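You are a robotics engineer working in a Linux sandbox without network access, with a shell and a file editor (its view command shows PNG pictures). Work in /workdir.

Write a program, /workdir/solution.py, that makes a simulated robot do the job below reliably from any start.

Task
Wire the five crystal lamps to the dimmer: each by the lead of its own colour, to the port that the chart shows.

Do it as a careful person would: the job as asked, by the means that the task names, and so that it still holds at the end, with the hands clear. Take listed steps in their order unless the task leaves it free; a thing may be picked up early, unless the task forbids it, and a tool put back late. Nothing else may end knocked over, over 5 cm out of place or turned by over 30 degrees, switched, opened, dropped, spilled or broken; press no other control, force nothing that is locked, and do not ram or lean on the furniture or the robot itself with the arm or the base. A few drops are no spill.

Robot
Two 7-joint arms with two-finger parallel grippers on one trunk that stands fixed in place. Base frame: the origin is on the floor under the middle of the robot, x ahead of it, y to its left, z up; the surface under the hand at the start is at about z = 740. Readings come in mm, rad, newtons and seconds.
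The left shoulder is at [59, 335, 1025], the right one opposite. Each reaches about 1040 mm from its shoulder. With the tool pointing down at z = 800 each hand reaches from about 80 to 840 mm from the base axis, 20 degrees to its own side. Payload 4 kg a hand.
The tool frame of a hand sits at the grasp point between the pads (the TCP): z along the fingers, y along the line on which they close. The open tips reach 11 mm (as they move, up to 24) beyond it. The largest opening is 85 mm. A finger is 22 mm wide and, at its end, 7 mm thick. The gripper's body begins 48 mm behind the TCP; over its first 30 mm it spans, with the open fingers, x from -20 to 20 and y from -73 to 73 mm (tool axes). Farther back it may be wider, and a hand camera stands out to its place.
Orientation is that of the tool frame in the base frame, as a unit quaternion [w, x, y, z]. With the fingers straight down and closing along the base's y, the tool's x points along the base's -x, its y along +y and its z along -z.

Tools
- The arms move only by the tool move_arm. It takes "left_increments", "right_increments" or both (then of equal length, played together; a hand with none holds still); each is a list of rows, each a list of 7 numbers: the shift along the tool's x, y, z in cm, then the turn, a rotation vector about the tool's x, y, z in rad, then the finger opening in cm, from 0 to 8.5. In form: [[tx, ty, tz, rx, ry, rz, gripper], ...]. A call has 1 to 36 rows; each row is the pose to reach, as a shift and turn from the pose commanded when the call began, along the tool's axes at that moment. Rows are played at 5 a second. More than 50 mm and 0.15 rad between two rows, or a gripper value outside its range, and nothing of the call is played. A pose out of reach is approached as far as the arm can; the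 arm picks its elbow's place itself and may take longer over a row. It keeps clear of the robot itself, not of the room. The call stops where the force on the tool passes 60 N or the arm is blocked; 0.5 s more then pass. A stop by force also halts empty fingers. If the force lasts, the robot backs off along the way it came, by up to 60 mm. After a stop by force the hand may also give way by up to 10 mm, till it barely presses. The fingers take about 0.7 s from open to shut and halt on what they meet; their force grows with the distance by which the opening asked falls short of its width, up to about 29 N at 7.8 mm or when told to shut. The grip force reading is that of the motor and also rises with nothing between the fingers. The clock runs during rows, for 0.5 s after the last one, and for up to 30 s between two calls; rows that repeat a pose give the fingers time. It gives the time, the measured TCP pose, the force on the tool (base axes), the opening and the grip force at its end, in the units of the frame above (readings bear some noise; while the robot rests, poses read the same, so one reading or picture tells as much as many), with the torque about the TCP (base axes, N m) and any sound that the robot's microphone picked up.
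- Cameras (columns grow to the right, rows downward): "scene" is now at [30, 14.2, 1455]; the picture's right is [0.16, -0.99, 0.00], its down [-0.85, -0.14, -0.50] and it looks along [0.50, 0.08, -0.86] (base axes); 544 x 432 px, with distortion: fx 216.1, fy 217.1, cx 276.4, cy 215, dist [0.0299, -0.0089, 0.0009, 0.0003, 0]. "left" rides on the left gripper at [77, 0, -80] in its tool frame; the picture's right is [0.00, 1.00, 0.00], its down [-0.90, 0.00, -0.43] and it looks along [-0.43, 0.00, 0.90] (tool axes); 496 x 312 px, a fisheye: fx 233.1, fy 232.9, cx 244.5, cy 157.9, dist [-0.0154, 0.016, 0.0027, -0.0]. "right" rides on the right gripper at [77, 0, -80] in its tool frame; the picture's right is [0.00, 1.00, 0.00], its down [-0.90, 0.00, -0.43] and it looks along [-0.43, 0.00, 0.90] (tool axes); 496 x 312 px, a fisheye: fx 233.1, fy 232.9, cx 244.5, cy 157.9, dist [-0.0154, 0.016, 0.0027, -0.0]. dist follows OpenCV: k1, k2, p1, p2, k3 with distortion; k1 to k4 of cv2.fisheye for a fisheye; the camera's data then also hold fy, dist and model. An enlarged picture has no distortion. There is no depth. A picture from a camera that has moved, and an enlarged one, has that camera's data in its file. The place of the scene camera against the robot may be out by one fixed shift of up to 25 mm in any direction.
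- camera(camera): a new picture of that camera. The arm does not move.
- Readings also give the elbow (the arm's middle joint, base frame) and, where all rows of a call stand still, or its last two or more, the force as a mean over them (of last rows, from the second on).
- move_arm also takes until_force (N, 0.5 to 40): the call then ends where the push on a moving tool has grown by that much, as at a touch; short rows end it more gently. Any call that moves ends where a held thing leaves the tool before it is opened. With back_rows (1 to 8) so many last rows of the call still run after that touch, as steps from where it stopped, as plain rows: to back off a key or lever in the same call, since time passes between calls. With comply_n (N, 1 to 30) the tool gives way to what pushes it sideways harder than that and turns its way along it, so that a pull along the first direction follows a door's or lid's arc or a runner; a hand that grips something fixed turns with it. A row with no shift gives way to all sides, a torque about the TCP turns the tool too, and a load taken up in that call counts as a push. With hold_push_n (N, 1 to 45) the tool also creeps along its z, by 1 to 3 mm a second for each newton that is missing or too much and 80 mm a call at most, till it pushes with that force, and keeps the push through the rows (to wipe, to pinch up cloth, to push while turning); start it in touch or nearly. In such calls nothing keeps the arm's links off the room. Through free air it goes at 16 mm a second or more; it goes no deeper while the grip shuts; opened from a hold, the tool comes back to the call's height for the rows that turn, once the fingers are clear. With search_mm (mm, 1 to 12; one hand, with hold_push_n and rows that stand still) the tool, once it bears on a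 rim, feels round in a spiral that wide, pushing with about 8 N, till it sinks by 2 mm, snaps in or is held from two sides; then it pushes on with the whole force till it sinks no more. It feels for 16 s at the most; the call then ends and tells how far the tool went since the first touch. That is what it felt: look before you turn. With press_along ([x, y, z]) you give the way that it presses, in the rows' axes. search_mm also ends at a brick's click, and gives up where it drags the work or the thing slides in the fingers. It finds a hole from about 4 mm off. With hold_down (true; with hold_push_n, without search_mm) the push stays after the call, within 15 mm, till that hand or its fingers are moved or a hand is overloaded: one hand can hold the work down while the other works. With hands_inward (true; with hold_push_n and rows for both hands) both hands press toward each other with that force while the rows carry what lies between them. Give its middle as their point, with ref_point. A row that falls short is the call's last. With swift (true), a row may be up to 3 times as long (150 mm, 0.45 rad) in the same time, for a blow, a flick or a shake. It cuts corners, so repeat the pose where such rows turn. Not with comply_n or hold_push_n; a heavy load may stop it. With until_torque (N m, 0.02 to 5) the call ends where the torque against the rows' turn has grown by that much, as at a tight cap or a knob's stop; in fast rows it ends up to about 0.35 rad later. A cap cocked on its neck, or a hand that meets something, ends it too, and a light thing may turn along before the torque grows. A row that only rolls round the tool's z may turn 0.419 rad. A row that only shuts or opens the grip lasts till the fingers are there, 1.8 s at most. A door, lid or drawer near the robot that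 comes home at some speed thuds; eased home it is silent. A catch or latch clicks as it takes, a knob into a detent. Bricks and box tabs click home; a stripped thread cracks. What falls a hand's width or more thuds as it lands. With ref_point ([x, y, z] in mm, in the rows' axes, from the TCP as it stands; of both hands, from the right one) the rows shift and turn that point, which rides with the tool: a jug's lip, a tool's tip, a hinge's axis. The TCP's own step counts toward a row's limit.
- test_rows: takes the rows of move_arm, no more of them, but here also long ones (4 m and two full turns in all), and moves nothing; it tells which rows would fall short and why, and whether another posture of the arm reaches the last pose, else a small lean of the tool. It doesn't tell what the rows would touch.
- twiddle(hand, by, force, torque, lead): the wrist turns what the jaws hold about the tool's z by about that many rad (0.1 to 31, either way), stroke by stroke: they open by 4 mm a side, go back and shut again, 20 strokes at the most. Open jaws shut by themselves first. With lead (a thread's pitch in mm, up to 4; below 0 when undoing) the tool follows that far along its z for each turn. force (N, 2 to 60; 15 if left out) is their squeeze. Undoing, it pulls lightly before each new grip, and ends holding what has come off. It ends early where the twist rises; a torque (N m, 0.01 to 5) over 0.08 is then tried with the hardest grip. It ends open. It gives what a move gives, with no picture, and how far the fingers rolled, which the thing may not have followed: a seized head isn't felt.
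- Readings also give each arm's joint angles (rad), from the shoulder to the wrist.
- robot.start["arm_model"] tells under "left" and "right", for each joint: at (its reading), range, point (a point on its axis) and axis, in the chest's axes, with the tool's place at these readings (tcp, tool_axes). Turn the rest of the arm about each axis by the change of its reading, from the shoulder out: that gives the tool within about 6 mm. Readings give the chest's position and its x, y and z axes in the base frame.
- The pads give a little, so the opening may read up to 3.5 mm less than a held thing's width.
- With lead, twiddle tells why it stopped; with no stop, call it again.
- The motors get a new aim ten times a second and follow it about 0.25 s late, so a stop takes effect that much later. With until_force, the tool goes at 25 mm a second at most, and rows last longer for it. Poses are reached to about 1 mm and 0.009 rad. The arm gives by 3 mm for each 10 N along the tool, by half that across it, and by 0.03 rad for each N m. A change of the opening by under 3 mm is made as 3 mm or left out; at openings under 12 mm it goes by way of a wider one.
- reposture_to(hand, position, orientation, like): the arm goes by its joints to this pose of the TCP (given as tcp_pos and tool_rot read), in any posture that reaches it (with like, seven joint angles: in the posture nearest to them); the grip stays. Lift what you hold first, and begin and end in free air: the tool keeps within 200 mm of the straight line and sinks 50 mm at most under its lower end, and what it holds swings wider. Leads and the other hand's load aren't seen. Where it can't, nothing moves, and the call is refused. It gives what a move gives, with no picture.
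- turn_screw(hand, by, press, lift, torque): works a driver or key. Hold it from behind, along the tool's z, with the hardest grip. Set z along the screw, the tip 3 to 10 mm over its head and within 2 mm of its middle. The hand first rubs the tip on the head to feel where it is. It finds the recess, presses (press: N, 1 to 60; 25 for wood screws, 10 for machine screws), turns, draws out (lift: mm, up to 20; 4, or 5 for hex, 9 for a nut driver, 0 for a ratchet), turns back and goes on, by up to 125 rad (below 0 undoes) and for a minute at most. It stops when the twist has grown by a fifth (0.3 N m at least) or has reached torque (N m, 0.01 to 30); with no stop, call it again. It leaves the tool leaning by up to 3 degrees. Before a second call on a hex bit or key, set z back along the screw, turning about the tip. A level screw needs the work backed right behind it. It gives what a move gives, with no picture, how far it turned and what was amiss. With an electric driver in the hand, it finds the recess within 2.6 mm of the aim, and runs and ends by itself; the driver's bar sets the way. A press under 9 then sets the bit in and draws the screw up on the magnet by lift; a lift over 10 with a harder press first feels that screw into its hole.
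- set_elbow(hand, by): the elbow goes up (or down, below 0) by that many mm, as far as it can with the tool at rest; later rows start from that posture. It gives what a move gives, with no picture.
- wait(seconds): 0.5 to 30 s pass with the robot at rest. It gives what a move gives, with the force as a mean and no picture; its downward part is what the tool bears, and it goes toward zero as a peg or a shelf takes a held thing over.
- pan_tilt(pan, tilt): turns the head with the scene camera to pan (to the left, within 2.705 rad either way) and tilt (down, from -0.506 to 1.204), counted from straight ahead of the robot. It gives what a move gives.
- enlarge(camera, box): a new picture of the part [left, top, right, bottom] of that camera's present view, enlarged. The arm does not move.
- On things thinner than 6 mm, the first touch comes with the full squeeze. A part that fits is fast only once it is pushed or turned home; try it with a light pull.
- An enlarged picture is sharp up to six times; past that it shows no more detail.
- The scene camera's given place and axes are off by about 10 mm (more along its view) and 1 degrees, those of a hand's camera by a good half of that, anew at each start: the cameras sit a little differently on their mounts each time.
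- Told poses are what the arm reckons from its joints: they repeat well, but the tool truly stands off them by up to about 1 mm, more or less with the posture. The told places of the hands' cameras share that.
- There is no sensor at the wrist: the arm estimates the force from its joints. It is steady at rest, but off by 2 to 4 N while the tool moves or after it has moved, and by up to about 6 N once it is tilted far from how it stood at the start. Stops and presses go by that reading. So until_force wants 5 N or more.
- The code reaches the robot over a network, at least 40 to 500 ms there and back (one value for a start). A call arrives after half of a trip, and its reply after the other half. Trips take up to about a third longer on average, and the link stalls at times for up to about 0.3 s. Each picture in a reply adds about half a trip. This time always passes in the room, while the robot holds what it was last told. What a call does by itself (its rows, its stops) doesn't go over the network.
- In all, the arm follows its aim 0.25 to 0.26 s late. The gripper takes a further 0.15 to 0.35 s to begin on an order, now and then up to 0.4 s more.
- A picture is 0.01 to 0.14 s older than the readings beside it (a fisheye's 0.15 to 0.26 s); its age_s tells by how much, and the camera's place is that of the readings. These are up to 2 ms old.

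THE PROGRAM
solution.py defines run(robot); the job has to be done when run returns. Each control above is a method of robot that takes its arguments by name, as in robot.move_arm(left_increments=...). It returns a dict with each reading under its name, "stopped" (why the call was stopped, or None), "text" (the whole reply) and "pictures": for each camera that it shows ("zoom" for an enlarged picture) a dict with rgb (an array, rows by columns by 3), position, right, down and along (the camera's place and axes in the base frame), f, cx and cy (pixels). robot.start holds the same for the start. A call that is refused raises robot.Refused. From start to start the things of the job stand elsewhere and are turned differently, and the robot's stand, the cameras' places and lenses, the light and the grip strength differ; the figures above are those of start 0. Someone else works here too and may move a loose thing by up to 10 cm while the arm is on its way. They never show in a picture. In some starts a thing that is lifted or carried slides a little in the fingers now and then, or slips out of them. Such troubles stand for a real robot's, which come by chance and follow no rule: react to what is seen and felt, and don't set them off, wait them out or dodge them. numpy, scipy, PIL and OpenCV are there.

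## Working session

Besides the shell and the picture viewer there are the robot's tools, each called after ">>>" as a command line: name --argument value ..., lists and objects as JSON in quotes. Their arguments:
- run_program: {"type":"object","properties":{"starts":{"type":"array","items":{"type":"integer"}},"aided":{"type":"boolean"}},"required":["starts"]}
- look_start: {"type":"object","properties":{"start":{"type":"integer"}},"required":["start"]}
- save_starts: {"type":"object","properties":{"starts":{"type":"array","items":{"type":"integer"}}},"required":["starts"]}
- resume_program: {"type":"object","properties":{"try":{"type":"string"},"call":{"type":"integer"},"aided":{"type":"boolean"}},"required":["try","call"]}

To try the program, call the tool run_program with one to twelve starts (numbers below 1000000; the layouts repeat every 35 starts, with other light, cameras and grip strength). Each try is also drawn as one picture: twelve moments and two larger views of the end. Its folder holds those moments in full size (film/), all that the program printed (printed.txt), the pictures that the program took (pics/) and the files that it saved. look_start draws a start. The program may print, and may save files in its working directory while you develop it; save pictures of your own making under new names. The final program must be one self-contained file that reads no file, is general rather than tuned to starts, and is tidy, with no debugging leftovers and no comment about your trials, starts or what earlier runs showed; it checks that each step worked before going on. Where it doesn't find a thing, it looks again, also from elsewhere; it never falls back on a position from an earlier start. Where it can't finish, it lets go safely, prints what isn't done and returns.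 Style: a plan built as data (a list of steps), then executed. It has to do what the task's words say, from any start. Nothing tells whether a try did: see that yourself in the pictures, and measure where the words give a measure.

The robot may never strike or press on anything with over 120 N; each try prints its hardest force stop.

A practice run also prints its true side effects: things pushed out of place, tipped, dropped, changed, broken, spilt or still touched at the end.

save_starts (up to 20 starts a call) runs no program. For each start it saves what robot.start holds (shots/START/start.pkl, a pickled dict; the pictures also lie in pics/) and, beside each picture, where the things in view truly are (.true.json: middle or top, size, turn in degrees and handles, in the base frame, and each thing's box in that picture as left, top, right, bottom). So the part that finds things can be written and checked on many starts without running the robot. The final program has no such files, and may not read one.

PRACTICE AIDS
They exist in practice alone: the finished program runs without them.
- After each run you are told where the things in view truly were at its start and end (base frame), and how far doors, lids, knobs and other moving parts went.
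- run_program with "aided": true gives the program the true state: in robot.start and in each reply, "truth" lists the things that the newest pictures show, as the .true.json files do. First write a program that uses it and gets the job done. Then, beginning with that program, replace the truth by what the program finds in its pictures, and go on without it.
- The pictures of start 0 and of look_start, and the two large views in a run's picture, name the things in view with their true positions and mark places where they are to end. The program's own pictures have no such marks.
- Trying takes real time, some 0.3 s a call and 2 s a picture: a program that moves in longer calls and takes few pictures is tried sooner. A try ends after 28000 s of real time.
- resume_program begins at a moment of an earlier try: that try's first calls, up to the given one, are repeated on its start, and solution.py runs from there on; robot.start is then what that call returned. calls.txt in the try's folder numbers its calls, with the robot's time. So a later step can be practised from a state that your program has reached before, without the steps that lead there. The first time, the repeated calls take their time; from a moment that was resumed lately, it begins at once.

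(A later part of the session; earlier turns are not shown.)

```bash
cd /workdir && cat src/f_job.py src/dev.py; cat x_head.py ld.py mont.py
```

```text
# ---------------------------------------------------------------------------------- the job

@dataclass(frozen=True)
class Grip:
    """How a hand holds a plug: its tilt, its heading against the plug's, and its place on the plug."""
    hand: str
    tilt: float = TILT
    turn: float = 0.0
    behind: float = 4.0
    depth: float = 20.0
    opening: float = 30.0

    def pose(self, plug):
        axes = tool_axes(plug.yaw + self.turn, self.tilt)
        return plug.centre - self.behind * plug.axis - self.depth * axes[:, 2], axes


@dataclass
class End:
    """One end of a connection: the lead's colour, and the dimmer's port or, with None, the lamp."""
    colour: str
    port: int = None
    done: bool = False

    def __str__(self):
        return f"the {self.colour} lead in " + (f"port {self.port}" if self.port else "its lamp")


@dataclass
class Table:
    """The table as the head camera sees it: where each colour lies, and where there is room."""
    view: Map
    like: dict
    top: np.ndarray


class Job:
    def __init__(self, robot):
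        self.rig = Rig(robot)
        self.dimmer, self.lamps, self.chart = None, {}, None
        self.ends = []

    # -- room to move

    def fixture(self, end):
        return self.dimmer if end.port else self.lamps[end.colour]

    def seat(self, end, back=0.0):
        """The plug of this end when it is home, or so far back from there."""
        fixture = self.fixture(end)
        axis = heading(fixture.yaw)
        return Plug(fixture.socket(end.port or 3) - (SEATED + back) * axis, axis)

    def clearance(self, pose, opening):
        """The least gap between a hand at this pose and the dimmer or a lamp."""
        half = opening / 2
        balls = np.array([(0, s * (half + y), z, r) for s in (1, -1) for y, z, r in ((2, 12, 11), (9, -15, 14))]
                         + [(0, s * (0.4 * half + 30), -45, 22) for s in (1, -1)]
                         + [(0, 0, -85, 42), (0, 0, -130, 46), (0, 0, -190, 52), (0, 0, -260, 58), (77, 0, -90, 28)])
        points = pose[0] + balls[:, :3] @ pose[1].T
        fixtures = [f for f in (self.dimmer, *self.lamps.values()) if f]
        return min([(f.distance(points) - balls[:, 3]).min() for f in fixtures], default=100.0)

    def can_take(self, hand, pose, opening=30.0):
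        """Whether the arm reaches this pose, with its wrist in range and the hand clear of things."""
        (x, y, _), across = pose[0] - self.rig.shoulder[hand], pose[1][:, 1]
        twist = SIDE[hand] * (np.arctan2(-across[0], across[1]) - np.arctan2(y, x))
        return (self.rig.overreach(hand, *pose) <= 0 and abs(wrap(twist - 0.65)) < 1.68
                and self.clearance(pose, opening) > 1)

    def go(self, hand, pose, opening=None, rest=0):
        """Travel to a pose, on a way that bends toward the robot where things are near."""
        start, width = self.rig.aim[hand], max(self.rig.width(hand), opening or 0)
        needed = min(15, self.clearance(start, width) - 1, self.clearance(pose, width) - 1)
        for back in (0, 30, 60, 100, 150):
            way = [shifted(p, [-back, 0, 0]) for p in (start, pose) if back] + [pose]
            if all(self.clearance(p, width) > needed for p in between(start, way, 15)):
                break
        self.rig.travel(hand, *way, opening=opening, rest=rest)

    def park(self, *hands):
        for hand in hands or HANDS:
            pose = np.array([380.0, 480.0 * SIDE[hand], 1030.0]), tool_axes(0.75 * SIDE[hand])
            position, axes = self.rig.aim[hand]
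            if position[2] < 850:
                self.rig.move(hand, (at_height(position, 860.0), axes))
            if np.linalg.norm(position - pose[0]) > 5:
                self.go(hand, pose, opening=30.0)

    # -- looking with the head

    def tiles(self):
        """Three enlarged pictures that together show the table before the robot, the middle one first."""
        self.park()
        x, y, _ = self.dimmer.centre if self.dimmer else (680.0, 0.0, 0.0)
        return [self.rig.look("scene", block(np.array([x, y + aside, TABLE]), 0, (-360, 240), (-210, 210)))
                for aside in (0, 400, -400)]

    def survey(self):
        """Find the dimmer and the lamps."""
        for pan, tilt in ((0, 0.95), (0.12, 0.85), (-0.12, 1.05), (0, 0.75)):
            self.park()
            self.rig.turn_head(pan, tilt)
            shots = self.tiles()
            rough = find_dimmer(shots)
            if rough is None:
                continue
            self.dimmer = refine_dimmer(shots, rough)
            lamps = find_lamps(shots, self.dimmer)
            self.lamps.update(lamps)
            note("survey", self.dimmer, lamps)  #dev
            if len(lamps) == len(COLOURS):
                return
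        raise Trouble("the dimmer and the five lamps were not all found")

    def study_chart(self):
        for width, top in ((300, 400), (450, 480), (220, 360)):
            centre = at_height(self.dimmer.centre, TABLE) + [170, 0, 0]
            self.chart = read_chart(self.rig.look("scene", block(centre, 0, (-100, 100), (-width, width), (30, top))))
            if self.chart:
                return
        raise Trouble("the chart could not be read")

    def overview(self):
        shots = self.tiles()
        view = Map.level(shots, at_height(self.dimmer.centre, PLUG_Z), (-380, 130), (-620, 620))
        tones = Tones(view.rgb)
        free = view.shown.copy()
        for fixture in (self.dimmer, *self.lamps.values()):
            for box in fixture.boxes():
                free &= ~view.covered(block(fixture.centre, fixture.yaw, *box))
        bare = free & (tones.strength < 0.13) & (np.abs(tones.light - tones.table_light) < 0.5)
        top = morph(morph(morph(bare, cv2.MORPH_OPEN, 5), cv2.MORPH_CLOSE, 45), cv2.MORPH_OPEN, 45)
        for end in self.ends:
            if end.done:
                seat = self.seat(end)
                free &= ~view.covered(block(seat.centre, seat.yaw, (-27, 17), (-10, 10), (-8, 8)))
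        near = morph(top, cv2.MORPH_DILATE, 31)
        return Table(view, {colour: tones.likeness(colour) * (free & near) for colour in COLOURS}, top)

    # -- calibration

    def calibrate(self, hand):
        """Find how the hand's camera truly sits, from several views of the dimmer's rings."""
        rig, sightings = self.rig, []
        views = [(0, 0.45, 0, 300), (0, 0.3, 0, 175), (0.6, 0.3, 0, 190), (0, 0.3, 0.4, 195), (0, 0.7, 0, 185),
                 (0, 0.3, -0.4, 195), (-0.6, 0.3, 0, 190), (0, 0.1, 0, 195)]
        for yaw, tilt, roll, distance in views:
            axes = tool_axes(self.dimmer.yaw + yaw, tilt, roll)
            eye = self.dimmer.centre - distance * axes @ [-0.37, 0, 0.93]
            position = rig.within_reach(hand, eye - axes @ rig.mount[hand][0], axes)
            while self.clearance((position, axes), 30) < 20:
                position += [-5, 0, 5]
            self.go(hand, (position, axes), opening=30.0, rest=1)
            spare = 18 if sightings else 70
            shot = rig.look(hand, block(self.dimmer.centre, self.dimmer.yaw, (-spare, spare), (-80 - spare, 80 + spare)))
            marks = socket_marks(shot, self.dimmer)
            dimmer = self.dimmer if sightings else dimmer_from_row(shot, marks)
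            if dimmer is None:
                continue
            sightings += [(shot, port, pixel) for port, pixel in match_ports(shot, marks, dimmer, 16)]
            rig.fix[hand], dimmer, misfit = fit_hand_camera(sightings, dimmer)
            for lamp in self.lamps.values():
                lamp.centre = lamp.centre + dimmer.centre - self.dimmer.centre
            self.dimmer = dimmer
        note("cal", hand, len(sightings), misfit, rig.fix[hand], self.dimmer)  #dev
        if len(sightings) < 20 or misfit > 0.5:
            raise Trouble(f"the {hand} camera could not be calibrated")
        self.park(hand)

    def align_head(self):
        """Correct the head camera's pose, so that it sees the ports where the hands measured them."""
        shots = self.tiles()
        rough = find_dimmer(shots)
        if rough is None:
            raise Trouble("the dimmer was not found again")
        seen = refine_dimmer(shots, rough)
        pixels = shots[0].project([seen.socket(port) for port in PORTS])
        self.rig.fix["scene"] = fit_head_camera(shots[0], pixels, [self.dimmer.socket(port) for port in PORTS])
        lamps = find_lamps([shot.correct(self.rig.fix["scene"]) for shot in shots], self.dimmer)
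        self.lamps.update(lamps)
        note("head", self.rig.fix["scene"], lamps)  #dev

    # -- picking up

    def above(self, end, grip, aside=0.0):
        """The pose from which a hand with a plug looks at this end's socket."""
        return shifted(grip.pose(self.seat(end, 32)), 100 * UP + aside * leftward(self.fixture(end).yaw))

    def serves(self, grip, end):
        """Whether a plug in this grip can be put into this end's socket."""
        return (grip.turn == 0 and grip.tilt == TILT and self.rig.overreach(grip.hand, *self.above(end, grip)) <= 0
                and self.rig.overreach(grip.hand, *grip.pose(self.seat(end, -10))) <= 0)

    def grips(self, plug):
        """The ways in which a hand can take this plug, the most useful first."""
        ways = [Grip(hand, tilt, turn) for turn in (0.0, np.pi) for tilt in (TILT, 0.0) for hand in HANDS]
        ways = [way for way in ways if self.can_take(way.hand, way.pose(plug))
                and self.can_take(way.hand, shifted(way.pose(plug), 95 * UP))]
        return sorted(ways, key=lambda way: (way.turn, -way.tilt, self.rig.overreach(way.hand, *way.pose(plug))))

    def pick(self, colour, plug, grip):
        """Take this plug from the table. Returns the grip as it was made."""
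        rig, hand = self.rig, grip.hand
        self.go(hand, shifted(grip.pose(plug), 95 * UP), opening=grip.opening, rest=1)
        shot = rig.look(hand, block(plug.centre, plug.yaw, (-60, 50), (-55, 55)))
        view = Map.level([shot], plug.centre, (-70, 60), (-60, 60), plug.yaw, cell=0.5)
        found = spot_plugs(view, Tones(view.rgb, 2.0).likeness(colour) * view.shown)
        found = [seen for score, seen in found if score > 1.0 and seen.axis @ plug.axis > 0.7]
        if not found:
            raise Trouble(f"the {colour} plug is not where it was seen")
        tones = Tones(shot.rgb, shot.scale(plug.centre))
        like = tones.likeness(colour)
        seen = min(found, key=lambda seen: flat_distance(seen.centre, plug.centre))
        seen, filled = fit_plug(shot, like, seen)
        note("pick", colour, hand, "head", plug, "fine", seen, filled, truth(shot, colour, seen))  #dev
        plug = seen
        pose = grip.pose(plug)
        rig.travel(hand, shifted(pose, 22 * UP), opening=grip.opening)
        rig.move(hand, pose, step=8, rest=1)
        rig.move(hand, opening=0.0)
        note(" shut", rig.width(hand), rig.force(hand), rig.pose(hand)[0] - pose[0])  #dev
        if not 12.0 < rig.width(hand) < 15.0:
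            raise Trouble(f"the {colour} plug was not gripped cleanly")
        rig.look(hand, block(plug.centre, plug.yaw, (-34, 34), (-22, 22)))
        rig.move(hand, shifted(pose, 15 * UP), shifted(pose, 70 * UP), step=20)
        return grip

    # -- laying down

    def free_spot(self, table, colour, plug, grip, end):
        """A bare place where this grip can lay the plug, and from which a hand can take it to this end."""
        taken = np.max([like for other, like in table.like.items() if other != colour], 0) > 0.4
        room = cv2.distanceTransform((table.top & ~taken).astype(np.uint8), cv2.DIST_L2, 3)
        seat, options = self.seat(end), []
        for x, y, yaw in product(range(-270, -79, 15), range(-300, 301, 15), (0.0, 0.4, -0.4)):
            centre = at_height(self.dimmer.centre, PLUG_Z) + [x, y, 0]
            gap = table.view.at(room, centre + np.outer((-30, -15, 0, 15, 25), heading(yaw))).min()
            cost = (12 * max(0, 32 - gap) + 0.4 * flat_distance(centre, plug.centre)
                    + 0.3 * flat_distance(centre, seat.centre) + 40 * abs(yaw))
            options.append((cost, Plug(centre, heading(yaw))))
        takers = [Grip(hand) for hand in HANDS if self.serves(Grip(hand), end)]
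        for _, spot in sorted(options, key=lambda option: option[0]):
            near = [replace(spot, centre=spot.centre + [12, y, 0]) for y in (-15, 15)]
            if (self.can_take(grip.hand, grip.pose(spot))
                    and any(all(self.can_take(taker.hand, taker.pose(p)) for p in near) for taker in takers)):
                return spot
        raise Trouble(f"there is no room to lay the {colour} plug down")

    def lay_down(self, grip, spot):
        rig, hand, pose = self.rig, grip.hand, grip.pose(spot)
        back = -35 * spot.axis if grip.turn == 0 else np.zeros(3)
        self.go(hand, shifted(pose, 70 * UP + back))
        rig.travel(hand, shifted(pose, 14 * UP + back), shifted(pose, 12 * UP))
        rig.move(hand, shifted(pose, 0.7 * UP), step=6)
        rig.move(hand, opening=26.0)
        rig.move(hand, shifted(pose, 100 * UP))

    # -- plugging in

    def sight_socket(self, end, grip):
        """Measure this end's socket from above, with the plug in the hand."""
        rig, hand, fixture = self.rig, grip.hand, self.fixture(end)
        socket = fixture.socket(end.port or 3)
        side = np.sign(rig.pose(hand)[0][1] - socket[1]) or 1.0
        for aside in (28 * side, -28 * side, 0.0, 45 * side):
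            pose = self.above(end, grip, aside)
            if self.clearance(pose, 14) < 8 or rig.overreach(hand, *pose) > 12:
                continue
            self.go(hand, pose, rest=1)
            shot = rig.look(hand, block(socket, fixture.yaw, (-25, 25), (-60, 60), (-30, 25)))
            marks = socket_marks(shot, fixture)
            if end.port:
                pairs = match_ports(shot, marks, fixture, 10)
                if end.port in dict(pairs):
                    shift = shot.hit(dict(pairs)[end.port], SOCKET_Z) - socket
                    note(" port", aside, [(p, shot.hit(m, SOCKET_Z) - fixture.socket(p)) for p, m in pairs])  #dev
                    fixture.centre = fixture.centre + shift
                    return
            else:
                holes = [hole for hole in shot.hit(marks, SOCKET_Z) if flat_distance(hole, socket) < 40]
                if len(holes) == 1:
                    yaw = face_heading([shot], holes[0], fixture.yaw + np.arange(-0.3, 0.3, 0.006))
                    note(" hole", aside, holes[0] - socket, np.degrees([fixture.yaw, yaw]), truth(shot, "lamp"))  #dev
                    fixture.centre, fixture.yaw = holes[0], yaw
                    return
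        raise Trouble(f"the socket for {end} is not where it was seen")

    def plug_in(self, end, grip):
        rig, hand = self.rig, grip.hand
        self.sight_socket(end, grip)
        axis = self.seat(end).axis
        rig.travel(hand, shifted(grip.pose(self.seat(end, 30)), 30 * UP))
        for rise, force in ((0, 22), (0, 30), (2.5, 22), (-2.5, 22)):
            home = shifted(grip.pose(self.seat(end)), rise * UP)
            rig.travel(hand, shifted(home, -18 * axis), step=20, rest=1)
            shot = rig.look(hand, block(self.seat(end, 18).centre, self.seat(end).yaw, (-34, 38), (-22, 22)))
            note("  standoff", rig.width(hand), rig.force(hand), rig.pose(hand)[0] - rig.aim[hand][0], truth(shot, end.colour, self.seat(end, 18)))  #dev
            reply = rig.move(hand, shifted(home, 13 * axis), step=2.5, until_force=force)
            rig.aim[hand] = rig.pose(hand)
            miss = self.fixture(end).frame @ (rig.pose(hand)[0] - home[0])
            note("  push", str(end), rise, force, "snap" in reply["text"], str(reply["stopped"])[:18], miss, rig.force(hand), rig.width(hand))  #dev
            if "snap" in reply["text"]:
                end.done = True
                break
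        if not end.done:
            rig.move(hand, shifted(home, -40 * axis))
            raise Trouble(f"{end} did not go home")
        self.release(hand)

    def release(self, hand):
        """Take the load off the fingers, open them a little and lift them off the plug."""
        rig = self.rig
        rig.move(hand, rig.pose(hand), rest=1)
        note("  unloaded", rig.force(hand))  #dev
        rig.move(hand, opening=23.0)
        rig.move(hand, shifted(rig.aim[hand], 25 * UP), shifted(rig.aim[hand], 80 * UP - 20 * rig.aim[hand][1][:, 2] * [3, 3, 0]), step=25)

    # -- one lead

    def loose_plugs(self, table, colour, count):
        return [plug for score, plug in spot_plugs(table.view, table.like[colour]) if score > 1.0][:count]

    def advance(self, colour):
        """Bring one loose plug of this lead to a socket, or to where the other hand can take it on."""
        ends = [end for end in self.ends if end.colour == colour and not end.done]
        table = self.overview()
        options = []
        for plug, end in product(self.loose_plugs(table, colour, len(ends)), ends):
            for rank, grip in enumerate(self.grips(plug)):
                cost = flat_distance(plug.centre, self.seat(end).centre) + 10 * rank + 400 * (not self.serves(grip, end))
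                options.append((cost, plug, end, grip))
        if not options:
            raise Trouble(f"no {colour} plug lies within reach")
        _, plug, end, grip = min(options, key=lambda option: option[0])
        try:
            grip = self.pick(colour, plug, grip)
            if self.serves(grip, end):
                self.plug_in(end, grip)
            else:
                spot = self.free_spot(table, colour, plug, grip, end)
                note(" stage", spot)  #dev
                self.lay_down(grip, spot)
        except Trouble:
            if self.rig.opening[grip.hand] == 0 and 12.0 < self.rig.width(grip.hand) < 15.0:
                self.lay_down(grip, self.free_spot(table, colour, plug, grip, end))
            else:
                self.rig.move(grip.hand, opening=30.0)
            raise

    def connect(self, colour):
        """Plug both ends of this lead in."""
        for _ in range(6):
            if all(end.done for end in self.ends if end.colour == colour):
                return
            try:
                self.advance(colour)
            except Trouble as trouble:
                note("TROUBLE", trouble)  #dev


def run(robot):
    job = Job(_hook(robot))
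    job.survey(); job.study_chart(); job.calibrate("left"); job.calibrate("right"); job.align_head()
    job.ends = [End(colour, port) for colour in COLOURS for port in (job.chart[colour], None)]
    for colour in ("purple", "green", "orange", "white", "blue"):
        job.connect(colour)
    job.overview()
    print([str(end) for end in job.ends if not end.done], _log["t"], _log["calls"])

import pickle as _pk, json as _js
_log = {"n": 0, "truth": None, "tag": ""}
def _hook(robot):
    class R:
        start = robot.start; Refused = robot.Refused
        def __getattr__(s, k):
            fn = getattr(robot, k)
            def call(**a):
                r = fn(**a); _log["calls"] = _log.get("calls", 0) + 1; _log["t"] = r.get("time_s", _log.get("t"))
                if "truth" in r and k == "enlarge": _log["truth"] = r["truth"]
                return r
            return call
    return R()
_look = Rig.look
def _dlook(self, camera, points):
    import sys
    s = _look(self, camera, points); _log["n"] += 1
    who = sys._getframe(1).f_code.co_name
    s.name = f"s{_log['n']:03d}_{who}_{camera}"; s.truth = _log["truth"]
    _pk.dump(dict(png=cv2.imencode('.png', s.rgb[..., ::-1])[1], f=s.f, centre=s.centre, told=s.told, fix=self.fix[camera].copy(), truth=_log["truth"], camera=camera,
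                  pose=None if camera == "scene" else self.pose(camera), call=_log.get("calls"), points=np.array(points), tag=_log["tag"],
                  width=None if camera == "scene" else self.width(camera)), open(s.name + ".pkl", "wb"))
    return s
Rig.look = _dlook
def _fmt(v):
    if isinstance(v, (Fixture, Plug)): return f"({v.centre[0]:.1f},{v.centre[1]:.1f},{v.centre[2]:.1f}|{np.degrees(v.yaw):.1f})"
    if isinstance(v, dict): return " ".join(f"{k}:{_fmt(x)}" for k, x in v.items())
    if isinstance(v, (list, tuple, np.ndarray)): return "[" + " ".join(_fmt(x) for x in v) + "]"
    if isinstance(v, (float, np.floating)): return f"{v:.1f}" if abs(v) >= 1 else f"{v:.3f}" if abs(v) < .05 else f"{v:.2f}"
    return str(v)
def note(*a):
    open("log.txt", "a").write(f"c{_log.get('calls')} s{_log['n']} t{_log.get('t') or 0:.0f} " + " ".join(_fmt(x) for x in a) + "\n")
def truth(shot, name, plug=None):
    T = [t for t in (shot.truth or []) if t["name"].endswith(name + (" plug" if plug else ""))]
    if not T: return ""
    if plug is None: return "T", [(t["name"], t["centre"], t["yaw"] + 90) for t in T]
    t = min(T, key=lambda t: np.linalg.norm(t["centre"] - plug.centre))
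    return "T", np.array([plug.axis, leftward(plug.yaw), UP]) @ (t["centre"] - plug.centre), np.degrees(wrap(np.radians(t["yaw"] + 90) - plug.yaw)), t.get("tilt")
class X:
    def __init__(s, robot, hand):
        s.r = robot; s.h = hand
        s.rig = Rig.__new__(Rig); g = s.rig; g.robot = robot; g.reading = robot.start
        g.aim = {h: g.pose(h) for h in HANDS}; g.opening = {h: 0 if h == hand else 30 for h in HANDS}
        s.p0, s.R = g.pose(hand); y = s.R[:, 1]; s.yaw = np.arctan2(-y[0], y[1]); s.F = np.array([heading(s.yaw), leftward(s.yaw), UP])
    def to(s, a, l=0, u=0, tag="", pitch=0, **k):
        r = s.rig.move(s.h, (s.p0 + np.array([a - s.off, l, u]) @ s.F, s.R @ Rotation.from_rotvec([0, -pitch, 0]).as_matrix()), **k)
        e = s.F @ (s.rig.pose(s.h)[0] - s.p0) + [s.off, 0, 0]; f = s.F @ s.rig.force(s.h)
        w = np.degrees(Rotation.from_matrix(s.R.T @ s.rig.pose(s.h)[1]).as_rotvec())
        print(tag, _fmt([float(a), float(l), float(u)]), "at", _fmt(e), "F", _fmt(f), "pitch %.1f" % -w[1], "SNAP" if "snap" in r["text"] else "", "S" if r["stopped"] else "")
        s.snap = "snap" in r["text"]
        return e, f
    def tr(s, colour):
        r = s.r.enlarge(camera=s.h, box=[200, 150, 300, 260])
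        for t in r["truth"]:
            if "lamp" in t["name"] or "dimmer" in t["name"] or (t["name"] == colour + " plug" and t["centre"][2] > 760): print("   ", t["name"], t["centre"], t["yaw"], t.get("tilt"))
    off = -18
import pickle,glob,cv2,numpy as np,os
def src(*names):
    g={'__name__':'sol'}
    import sys,types
    m=types.ModuleType('sol'); sys.modules['sol']=m
    for f in sorted(glob.glob('/workdir/src/[a-z]_*.py')): exec(compile(open(f).read(),f,'exec'),m.__dict__)
    return m
S=src()
def load(f):
    d=pickle.load(open(f,'rb')); p,R=d['told']
    s=S.Shot(dict(rgb=cv2.imdecode(d['png'],1)[...,::-1].copy(),f=d['f'],cx=d['centre'][0],cy=d['centre'][1],position=p,right=R[:,0],down=R[:,1],along=R[:,2]),d['fix'])
    s.d=d; s.truth=d['truth']; s.file=f; return s
def shots(run,pat='*'): return [load(f) for f in sorted(glob.glob(f'/workdir/runs/{run}/s[0-9]*{pat}*.pkl'))]
def bgr(s): return np.ascontiguousarray((s.rgb if hasattr(s,'rgb') else s)[...,::-1])
from mont import mont
import sys,cv2,numpy as np
def mont(files,out,cols,scale=1,crop=None):
    ims=[]
    for f in files:
        im=cv2.imread(f) if isinstance(f,str) else f
        if crop: im=im[crop[1]:crop[3],crop[0]:crop[2]]
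        im=cv2.resize(im,None,fx=scale,fy=scale,interpolation=cv2.INTER_CUBIC)
        if isinstance(f,str): cv2.putText(im,f[-34:],(2,12),0,0.4,(0,255,255),1)
        ims.append(im)
    h=max(i.shape[0] for i in ims); w=max(i.shape[1] for i in ims)
    rows=(len(ims)+cols-1)//cols
    M=np.zeros((rows*h,cols*w,3),np.uint8)
    for k,i in enumerate(ims): M[k//cols*h:k//cols*h+i.shape[0],k%cols*w:k%cols*w+i.shape[1]]=i
    cv2.imwrite(out,M)
if __name__=='__main__':
    mont(sys.argv[4:],sys.argv[1],int(sys.argv[2]),float(sys.argv[3]))
```

View /workdir/start0/pics/000_scene.png

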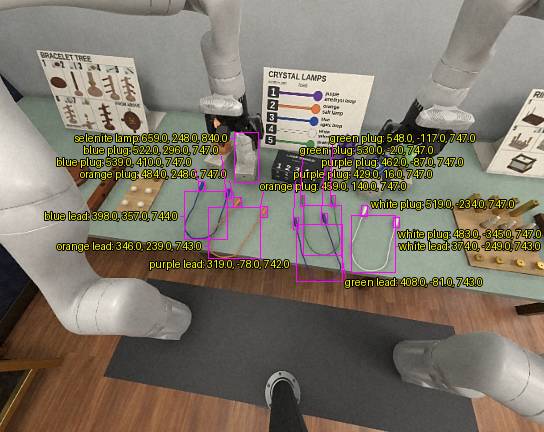

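```bash
cd /workdir && ls runs runs/008_start0 | head -80; cat runs/008_start0/log.txt | cut -c1-220 | head -120
```

```text
runs:
002_start1
003_start0
004_start0
005_start0
006_start0
007_start1
007_start11
007_start14
007_start16
007_start17
007_start2
007_start3
007_start5
007_start6
007_start7
007_start8
007_start9
008_start0
008_start1
008_start2
008_start3
009_start2
010_start2
011_start0
011_start2
011_start3
011_start37
011_start4
011_start5
011_start6
011_start7
012_start2
013_start2
014_start0
015_start2

runs/008_start0:
calls.txt
film
film.png
log.txt
pics
printed.txt
s001_tiles_scene.pkl
s002_tiles_scene.pkl
s003_tiles_scene.pkl
s004_study_chart_scene.pkl
s005_calibrate_left.pkl
s006_calibrate_left.pkl
s007_calibrate_left.pkl
s008_calibrate_left.pkl
s009_calibrate_left.pkl
s010_calibrate_left.pkl
s011_calibrate_left.pkl
s012_calibrate_left.pkl
s013_calibrate_right.pkl
s014_calibrate_right.pkl
s015_calibrate_right.pkl
s016_calibrate_right.pkl
s017_calibrate_right.pkl
s018_calibrate_right.pkl
s019_calibrate_right.pkl
s020_calibrate_right.pkl
s021_tiles_scene.pkl
s022_tiles_scene.pkl
s023_tiles_scene.pkl
s024_tiles_scene.pkl
s025_tiles_scene.pkl
s026_tiles_scene.pkl
s027_pick_right.pkl
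s028_pick_right.pkl
s029_sight_socket_right.pkl
s030_plug_in_right.pkl
s031_plug_in_right.pkl
s032_tiles_scene.pkl
s033_tiles_scene.pkl
s034_tiles_scene.pkl
s035_pick_right.pkl
s036_pick_right.pkl
c7 s3 t6 survey (595.4,31.9,770.0|-7.0) purple:(631.4,-138.1,770.0|-9.2) orange:(613.4,381.9,770.0|-13.8) blue:(583.4,-263.1,770.0|-2.3) white:(579.4,238.9,770.0|5.7) green:(639.4,-377.1,770.0|-4.6)
c24 s12 t28 cal left 40 0.27 [2.7 7.4 10.2 0.012 -0.014 -0.002] (605.7,37.7,770.0|-8.4)
c43 s20 t53 cal right 40 0.10 [4.3 2.1 5.0 -0.001 -0.005 -0.016] (606.2,38.7,770.0|-7.9)
c48 s23 t57 head [-4.3 -4.8 6.3 0.005 -0.003 0.008] purple:(641.2,-132.3,770.0|-10.3) orange:(628.2,390.7,770.0|-13.8) blue:(591.2,-255.3,770.0|-3.4) white:(593.2,245.7,770.0|5.7) green:(647.2,-370.3,770.0|-4.6)
c54 s27 t64 pick purple right head (464.2,-89.3,747.0|15.0) fine (463.1,-86.8,747.0|16.4) 0.94 [T [-1.1 0.08 0.000] -0.36 90]
c57 s27 t68  shut 13.3 [1.9 -3.4 1.1] [0.49 -0.06 -0.028]
c61 s29 t71  hole 28.0 [-2.1 1.4 0.000] [-10.3 -10.3] [T [[amethyst lamp [703.0 -143.0 827.0] -10.0]]]
c64 s30 t74   standoff 13.3 [1.5 -0.50 -0.60] [0.34 0.68 -0.43] [T [-1.8 0.51 0.000] 0.31 90]
c65 s30 t76   push the purple lead in its lamp 0 22 False stopped in row 11  [-6.0 0.54 -0.43] [-2.5 -1.4 -1.6] 13.3
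c67 s31 t78   standoff 13.3 [1.8 -1.5 -1.4] [0.34 -0.62 0.07] [T [-0.62 -0.30 0.000] 0.31 91]
c68 s31 t81   push the purple lead in its lamp 0 30 True None [2.2 -0.81 0.27] [-18.9 -1.5 5.8] 13.6
c69 s31 t82   unloaded [-18.7 -1.5 5.7]
c79 s35 t94 pick purple right head (436.2,36.7,747.0|45.0) fine (436.7,35.8,747.0|42.0) 0.93 [T [-1.1 -0.14 0.000] 0.013 90]
c82 s35 t97  shut 13.6 [2.6 -2.1 0.30] [0.18 0.49 0.07]
c86 s37 t101  port -28.0 [[1 [0.09 0.028 0.000]]]
c89 s38 t103   standoff 13.6 [-0.30 -0.80 -0.10] [-0.09 0.50 -0.13] [T [-0.58 0.18 0.000] 0.91 90]
c90 s38 t106   push the purple lead in port 1 0 22 True None [3.6 0.49 -1.3] [-14.9 -5.7 1.8] 13.6
c91 s38 t108   unloaded [-14.6 -5.6 1.5]
c101 s42 t120 pick green right head (532.3,-3.3,747.0|7.5) fine (530.7,-1.9,747.0|9.5) 0.92 [T [-0.71 -0.021 0.000] -0.48 90]
c104 s42 t124  shut 13.6 [2.1 0.000 0.60] [-0.28 -0.43 0.27]
c108 s44 t127  port 28.0 [[4 [1.1 1.8 0.000]] [5 [0.53 1.8 0.000]]]
c111 s45 t129   standoff 13.6 [-0.40 -1.3 0.20] [-0.20 -0.59 -0.23] [T [-0.12 -0.95 -1.0] -0.09 90]
c112 s45 t133   push the green lead in port 5 0 22 False None [5.9 -2.7 -2.9] [-9.6 -3.4 -0.20] 13.6
c116 s46 t136   standoff 13.6 [1.6 -0.80 -0.70] [0.50 0.21 -0.43] [T [-0.26 0.036 0.000] 0.91 93]
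c117 s46 t139   push the green lead in port 5 0 30 False None [5.2 -1.4 -1.8] [-11.1 -4.4 0.20] 13.6
c120 s47 t141   standoff 13.6 [7.2 1.8 -11.7] [0.70 1.0 -0.13] [T [-0.40 1.0 2.0] -0.09 85]
c121 s47 t145   push the green lead in port 5 2.5 22 False None [7.3 -4.8 0.87] [-8.9 -4.9 -4.1] 13.6
c124 s48 t147   standoff 13.6 [0.000 -2.1 -0.90] [0.40 -0.09 0.17] [T [-0.26 0.036 -3.0] -2.1 82]
c125 s48 t150   push the green lead in port 5 -2.5 22 False None [5.8 1.1 -1.3] [-11.4 -1.4 2.0] 13.6
c132 s48 t158 TROUBLE the green lead in port 5 did not go home
c140 s52 t168 pick green right head (518.8,-3.4,747.0|0.0) fine (517.2,-1.8,747.0|-0.8) 0.90 [T [-1.2 -0.21 1.0] -0.20 84]
c143 s52 t172  shut 13.6 [1.0 -0.70 0.60] [-0.63 0.08 0.27]
c158 s57 t184 TROUBLE the socket for the green lead in port 5 is not where it was seen
c165 s61 t194 pick green right head (518.8,-7.4,747.0|0.0) fine (516.9,-5.0,747.0|-0.3) 0.89 [T [-0.85 -0.95 3.0] -1.7 79]
c169 s61 t200  shut 13.3 [1.9 -2.1 -0.60] [-0.11 1.2 0.47]
c184 s66 t213 TROUBLE the socket for the green lead in port 5 is not where it was seen
c190 s70 t221 pick green right head (518.8,-5.4,747.0|0.0) fine (517.4,-4.2,747.0|-0.8) 0.89 [T [-1.4 -0.84 3.0] -6.2 79]
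c193 s70 t225  shut 13.3 [0.80 0.000 1.1] [0.036 -0.25 0.67]
c208 s75 t238 TROUBLE the socket for the green lead in port 5 is not where it was seen
c215 s79 t247 pick green left head (522.8,-5.4,747.0|-7.5) fine (516.8,-4.5,747.0|-3.3) 0.88 [T [0.17 0.52 3.0] -10.7 77]
c218 s79 t250  shut 13.6 [-1.8 1.6 0.80] [0.33 -0.42 0.77]
c234 s84 t264 TROUBLE the socket for the green lead in port 5 is not where it was seen
c240 s88 t271 pick green left head (532.8,-5.4,747.0|-15.0) fine (529.5,-4.0,747.0|-14.8) 0.87 [T [-2.2 -1.6 4.0] -11.2 71]
c243 s88 t275  shut 13.6 [0.70 1.8 0.80] [0.21 -1.4 -0.028]
c259 s93 t289 TROUBLE the socket for the green lead in port 5 is not where it was seen
c267 s97 t298 pick orange left head (458.8,140.6,747.0|-15.0) fine (458.5,140.4,747.0|-19.5) 0.94 [T [0.56 -0.18 0.000] 0.49 90]
c270 s97 t302  shut 13.6 [0.40 1.9 0.10] [-0.32 -0.009 0.57]
c274 s99 t305  port 28.0 [[3 [5.6 -6.7 0.000]] [2 [2.9 -6.5 0.000]]]
c277 s100 t307   standoff 13.6 [-0.20 2.4 1.3] [0.31 0.46 0.77] [T [0.86 0.74 0.000] -0.09 90]
c278 s100 t310   push the orange lead in port 2 0 22 False None [6.1 1.3 -2.8] [-11.0 5.0 -0.90] 13.6
c281 s101 t313   standoff 13.6 [0.50 2.8 -0.90] [-0.09 -0.34 -0.23] [T [-1.1 0.47 1.0] -0.09 96]
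c282 s101 t316   push the orange lead in port 2 0 30 False None [4.6 0.78 -2.8] [-15.9 8.4 1.7] 13.6
c285 s102 t318   standoff 13.6 [0.30 0.90 -0.60] [0.81 -0.94 0.07] [T [0.009 -0.39 3.0] -0.09 96]
c286 s102 t321   push the orange lead in port 2 2.5 22 False None [6.3 -1.1 -1.8] [-11.0 3.1 1.6] 13.6
c289 s103 t323   standoff 13.6 [-0.60 2.7 -0.50] [0.71 0.16 0.27] [T [-1.1 0.47 -1.0] -0.09 100]
c290 s103 t327   push the orange lead in port 2 -2.5 22 False None [9.1 2.7 -2.2] [-5.1 6.7 0.70] 13.6
c297 s103 t335 TROUBLE the orange lead in port 2 did not go home
c303 s107 t342 pick orange left head (489.8,186.0,747.0|7.5) fine (489.1,183.4,747.0|2.0) 0.94 [T [-0.12 0.56 0.000] 1.00 90]
c306 s107 t346  shut 13.6 [-0.40 -0.40 1.4] [0.09 0.28 -0.028]
c323 s112 t362 TROUBLE the socket for the orange lead in port 2 is not where it was seen
c329 s116 t370 pick orange left head (491.8,140.0,747.0|0.0) fine (489.7,139.7,747.0|-0.6) 0.94 [T [0.31 0.29 0.000] 0.61 90]
c332 s116 t374  shut 13.6 [-0.40 1.0 -0.30] [-0.14 0.08 -0.028]
c349 s121 t391 TROUBLE the socket for the orange lead in port 2 is not where it was seen
c356 s125 t398 pick orange left head (521.8,186.0,747.0|7.5) fine (521.3,184.6,747.0|2.7) 0.94 [T [-0.36 -0.55 0.000] 0.30 90]
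c359 s125 t402  shut 13.6 [0.70 2.2 2.4] [-0.10 0.26 -0.028]
c375 s130 t416 TROUBLE the socket for the orange lead in port 2 is not where it was seen
c382 s134 t424 pick orange left head (491.8,140.0,747.0|0.0) fine (490.0,139.9,747.0|-0.2) 0.95 [T [0.028 0.13 0.000] 0.21 90]
c385 s134 t428  shut 13.6 [1.8 0.50 -0.80] [0.07 0.59 0.07]
c400 s139 t442 TROUBLE the socket for the orange lead in port 2 is not where it was seen
c406 s143 t449 pick orange left head (521.8,186.0,747.0|7.5) fine (520.8,184.5,747.0|4.3) 0.95 [T [-0.80 -0.48 0.000] 0.70 90]
c409 s143 t453  shut 13.6 [-0.90 2.7 1.4] [-0.55 0.44 0.07]
c424 s148 t466 TROUBLE the socket for the orange lead in port 2 is not where it was seen
c430 s152 t472 pick white right head (523.8,-238.0,747.0|-15.0) fine (519.4,-233.8,747.0|-17.5) 0.94 [T [-0.28 -0.27 0.000] -0.55 90]
c433 s152 t476  shut 13.6 [0.000 -1.4 1.1] [-1.2 -0.017 -0.028]
c448 s157 t492 TROUBLE the socket for the white lead in port 4 is not where it was seen
c455 s161 t498 pick white right head (523.8,-240.0,747.0|-15.0) fine (519.4,-234.6,747.0|-15.9) 0.94 [T [-0.28 -0.45 0.000] -0.12 90]
c458 s161 t502  shut 13.6 [0.60 -0.80 1.0] [-0.20 -0.06 0.87]
c473 s166 t516 TROUBLE the socket for the white lead in port 4 is not where it was seen
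c479 s170 t522 pick white right head (523.8,-242.0,747.0|-22.5) fine (520.0,-237.7,747.0|-19.1) 0.93 [T [0.07 -0.30 0.000] 0.11 90]
c482 s170 t525  shut 13.6 [0.000 -3.1 -0.80] [0.30 -0.10 0.77]
c499 s175 t544 TROUBLE the socket for the white lead in port 4 is not where it was seen
c505 s179 t550 pick white right head (523.8,-242.0,747.0|-22.5) fine (518.9,-238.4,747.0|-24.6) 0.93 [T [-0.95 0.026 0.000] -0.35 90]
c509 s179 t555  shut 13.6 [-0.90 -1.3 1.4] [0.86 0.91 0.57]
c526 s184 t570 TROUBLE the socket for the white lead in port 4 is not where it was seen
c532 s188 t575 pick white right head (523.8,-240.0,747.0|-22.5) fine (520.0,-236.1,747.0|-24.0) 0.93 [T [-0.55 -1.2 0.000] 0.020 90]
c535 s188 t579  shut 13.6 [0.90 -3.0 1.1] [-0.14 0.69 0.27]
c550 s193 t593 TROUBLE the socket for the white lead in port 4 is not where it was seen
c558 s197 t600 pick white right head (523.8,-242.0,747.0|-30.0) fine (519.0,-236.6,747.0|-27.0) 0.92 [T [0.17 -0.42 0.000] 0.038 90]
c561 s197 t604  shut 13.6 [-0.20 -1.3 1.0] [0.40 0.10 0.37]
c576 s202 t620 TROUBLE the socket for the white lead in port 4 is not where it was seen
c582 s206 t625 pick blue left head (531.8,302.0,747.0|22.5) fine (531.1,297.7,747.0|23.2) 0.92 [T [-0.38 -0.61 0.000] 0.78 90]
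c585 s206 t629  shut 13.3 [5.4 1.7 7.6] [2.1 -0.011 3.9]
c600 s211 t643 TROUBLE the socket for the blue lead in port 3 is not where it was seen
c606 s215 t649 pick blue left head (517.8,232.0,747.0|7.5) fine (517.2,229.2,747.0|7.4) 0.92 [T [-0.23 -0.16 0.000] 0.60 90]
c609 s215 t653  shut 13.6 [1.2 3.2 0.70] [-0.24 0.99 -0.23]
c625 s220 t667 TROUBLE the socket for the blue lead in port 3 is not where it was seen
c632 s224 t674 pick blue left head (521.8,200.0,747.0|7.5) fine (520.0,198.8,747.0|3.6) 0.92 [T [-0.019 0.25 0.000] 0.40 90]
c636 s224 t678  shut 13.6 [-0.70 0.30 1.1] [-0.41 0.92 1.3]
c654 s229 t696 TROUBLE the socket for the blue lead in port 3 is not where it was seen
c660 s233 t701 pick blue left head (475.8,186.0,747.0|0.0) fine (476.1,185.0,747.0|3.1) 0.92 [T [-0.13 0.047 0.000] 0.94 89]
c663 s233 t705  shut 13.6 [-1.5 0.50 1.3] [-0.007 -0.07 -0.13]
c678 s238 t720 TROUBLE the socket for the blue lead in port 3 is not where it was seen
c686 s242 t728 pick blue left head (431.8,170.0,747.0|7.5) fine (429.4,168.7,747.0|2.7) 0.91 [T [-0.43 0.27 0.000] 0.31 88]
c689 s242 t733  shut 13.6 [2.7 1.6 -1.7] [-0.010 -0.62 -0.028]
c704 s247 t747 TROUBLE the socket for the blue lead in port 3 is not where it was seen
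c710 s251 t753 pick blue left head (513.8,190.0,747.0|37.5) fine (512.9,186.4,747.0|33.2) 0.91 [T [-0.99 0.19 1.0] 1.8 84]
c713 s251 t757  shut 13.6 [1.2 2.2 -1.4] [0.017 -0.87 -0.028]
c728 s256 t773 TROUBLE the socket for the blue lead in port 3 is not where it was seen
```

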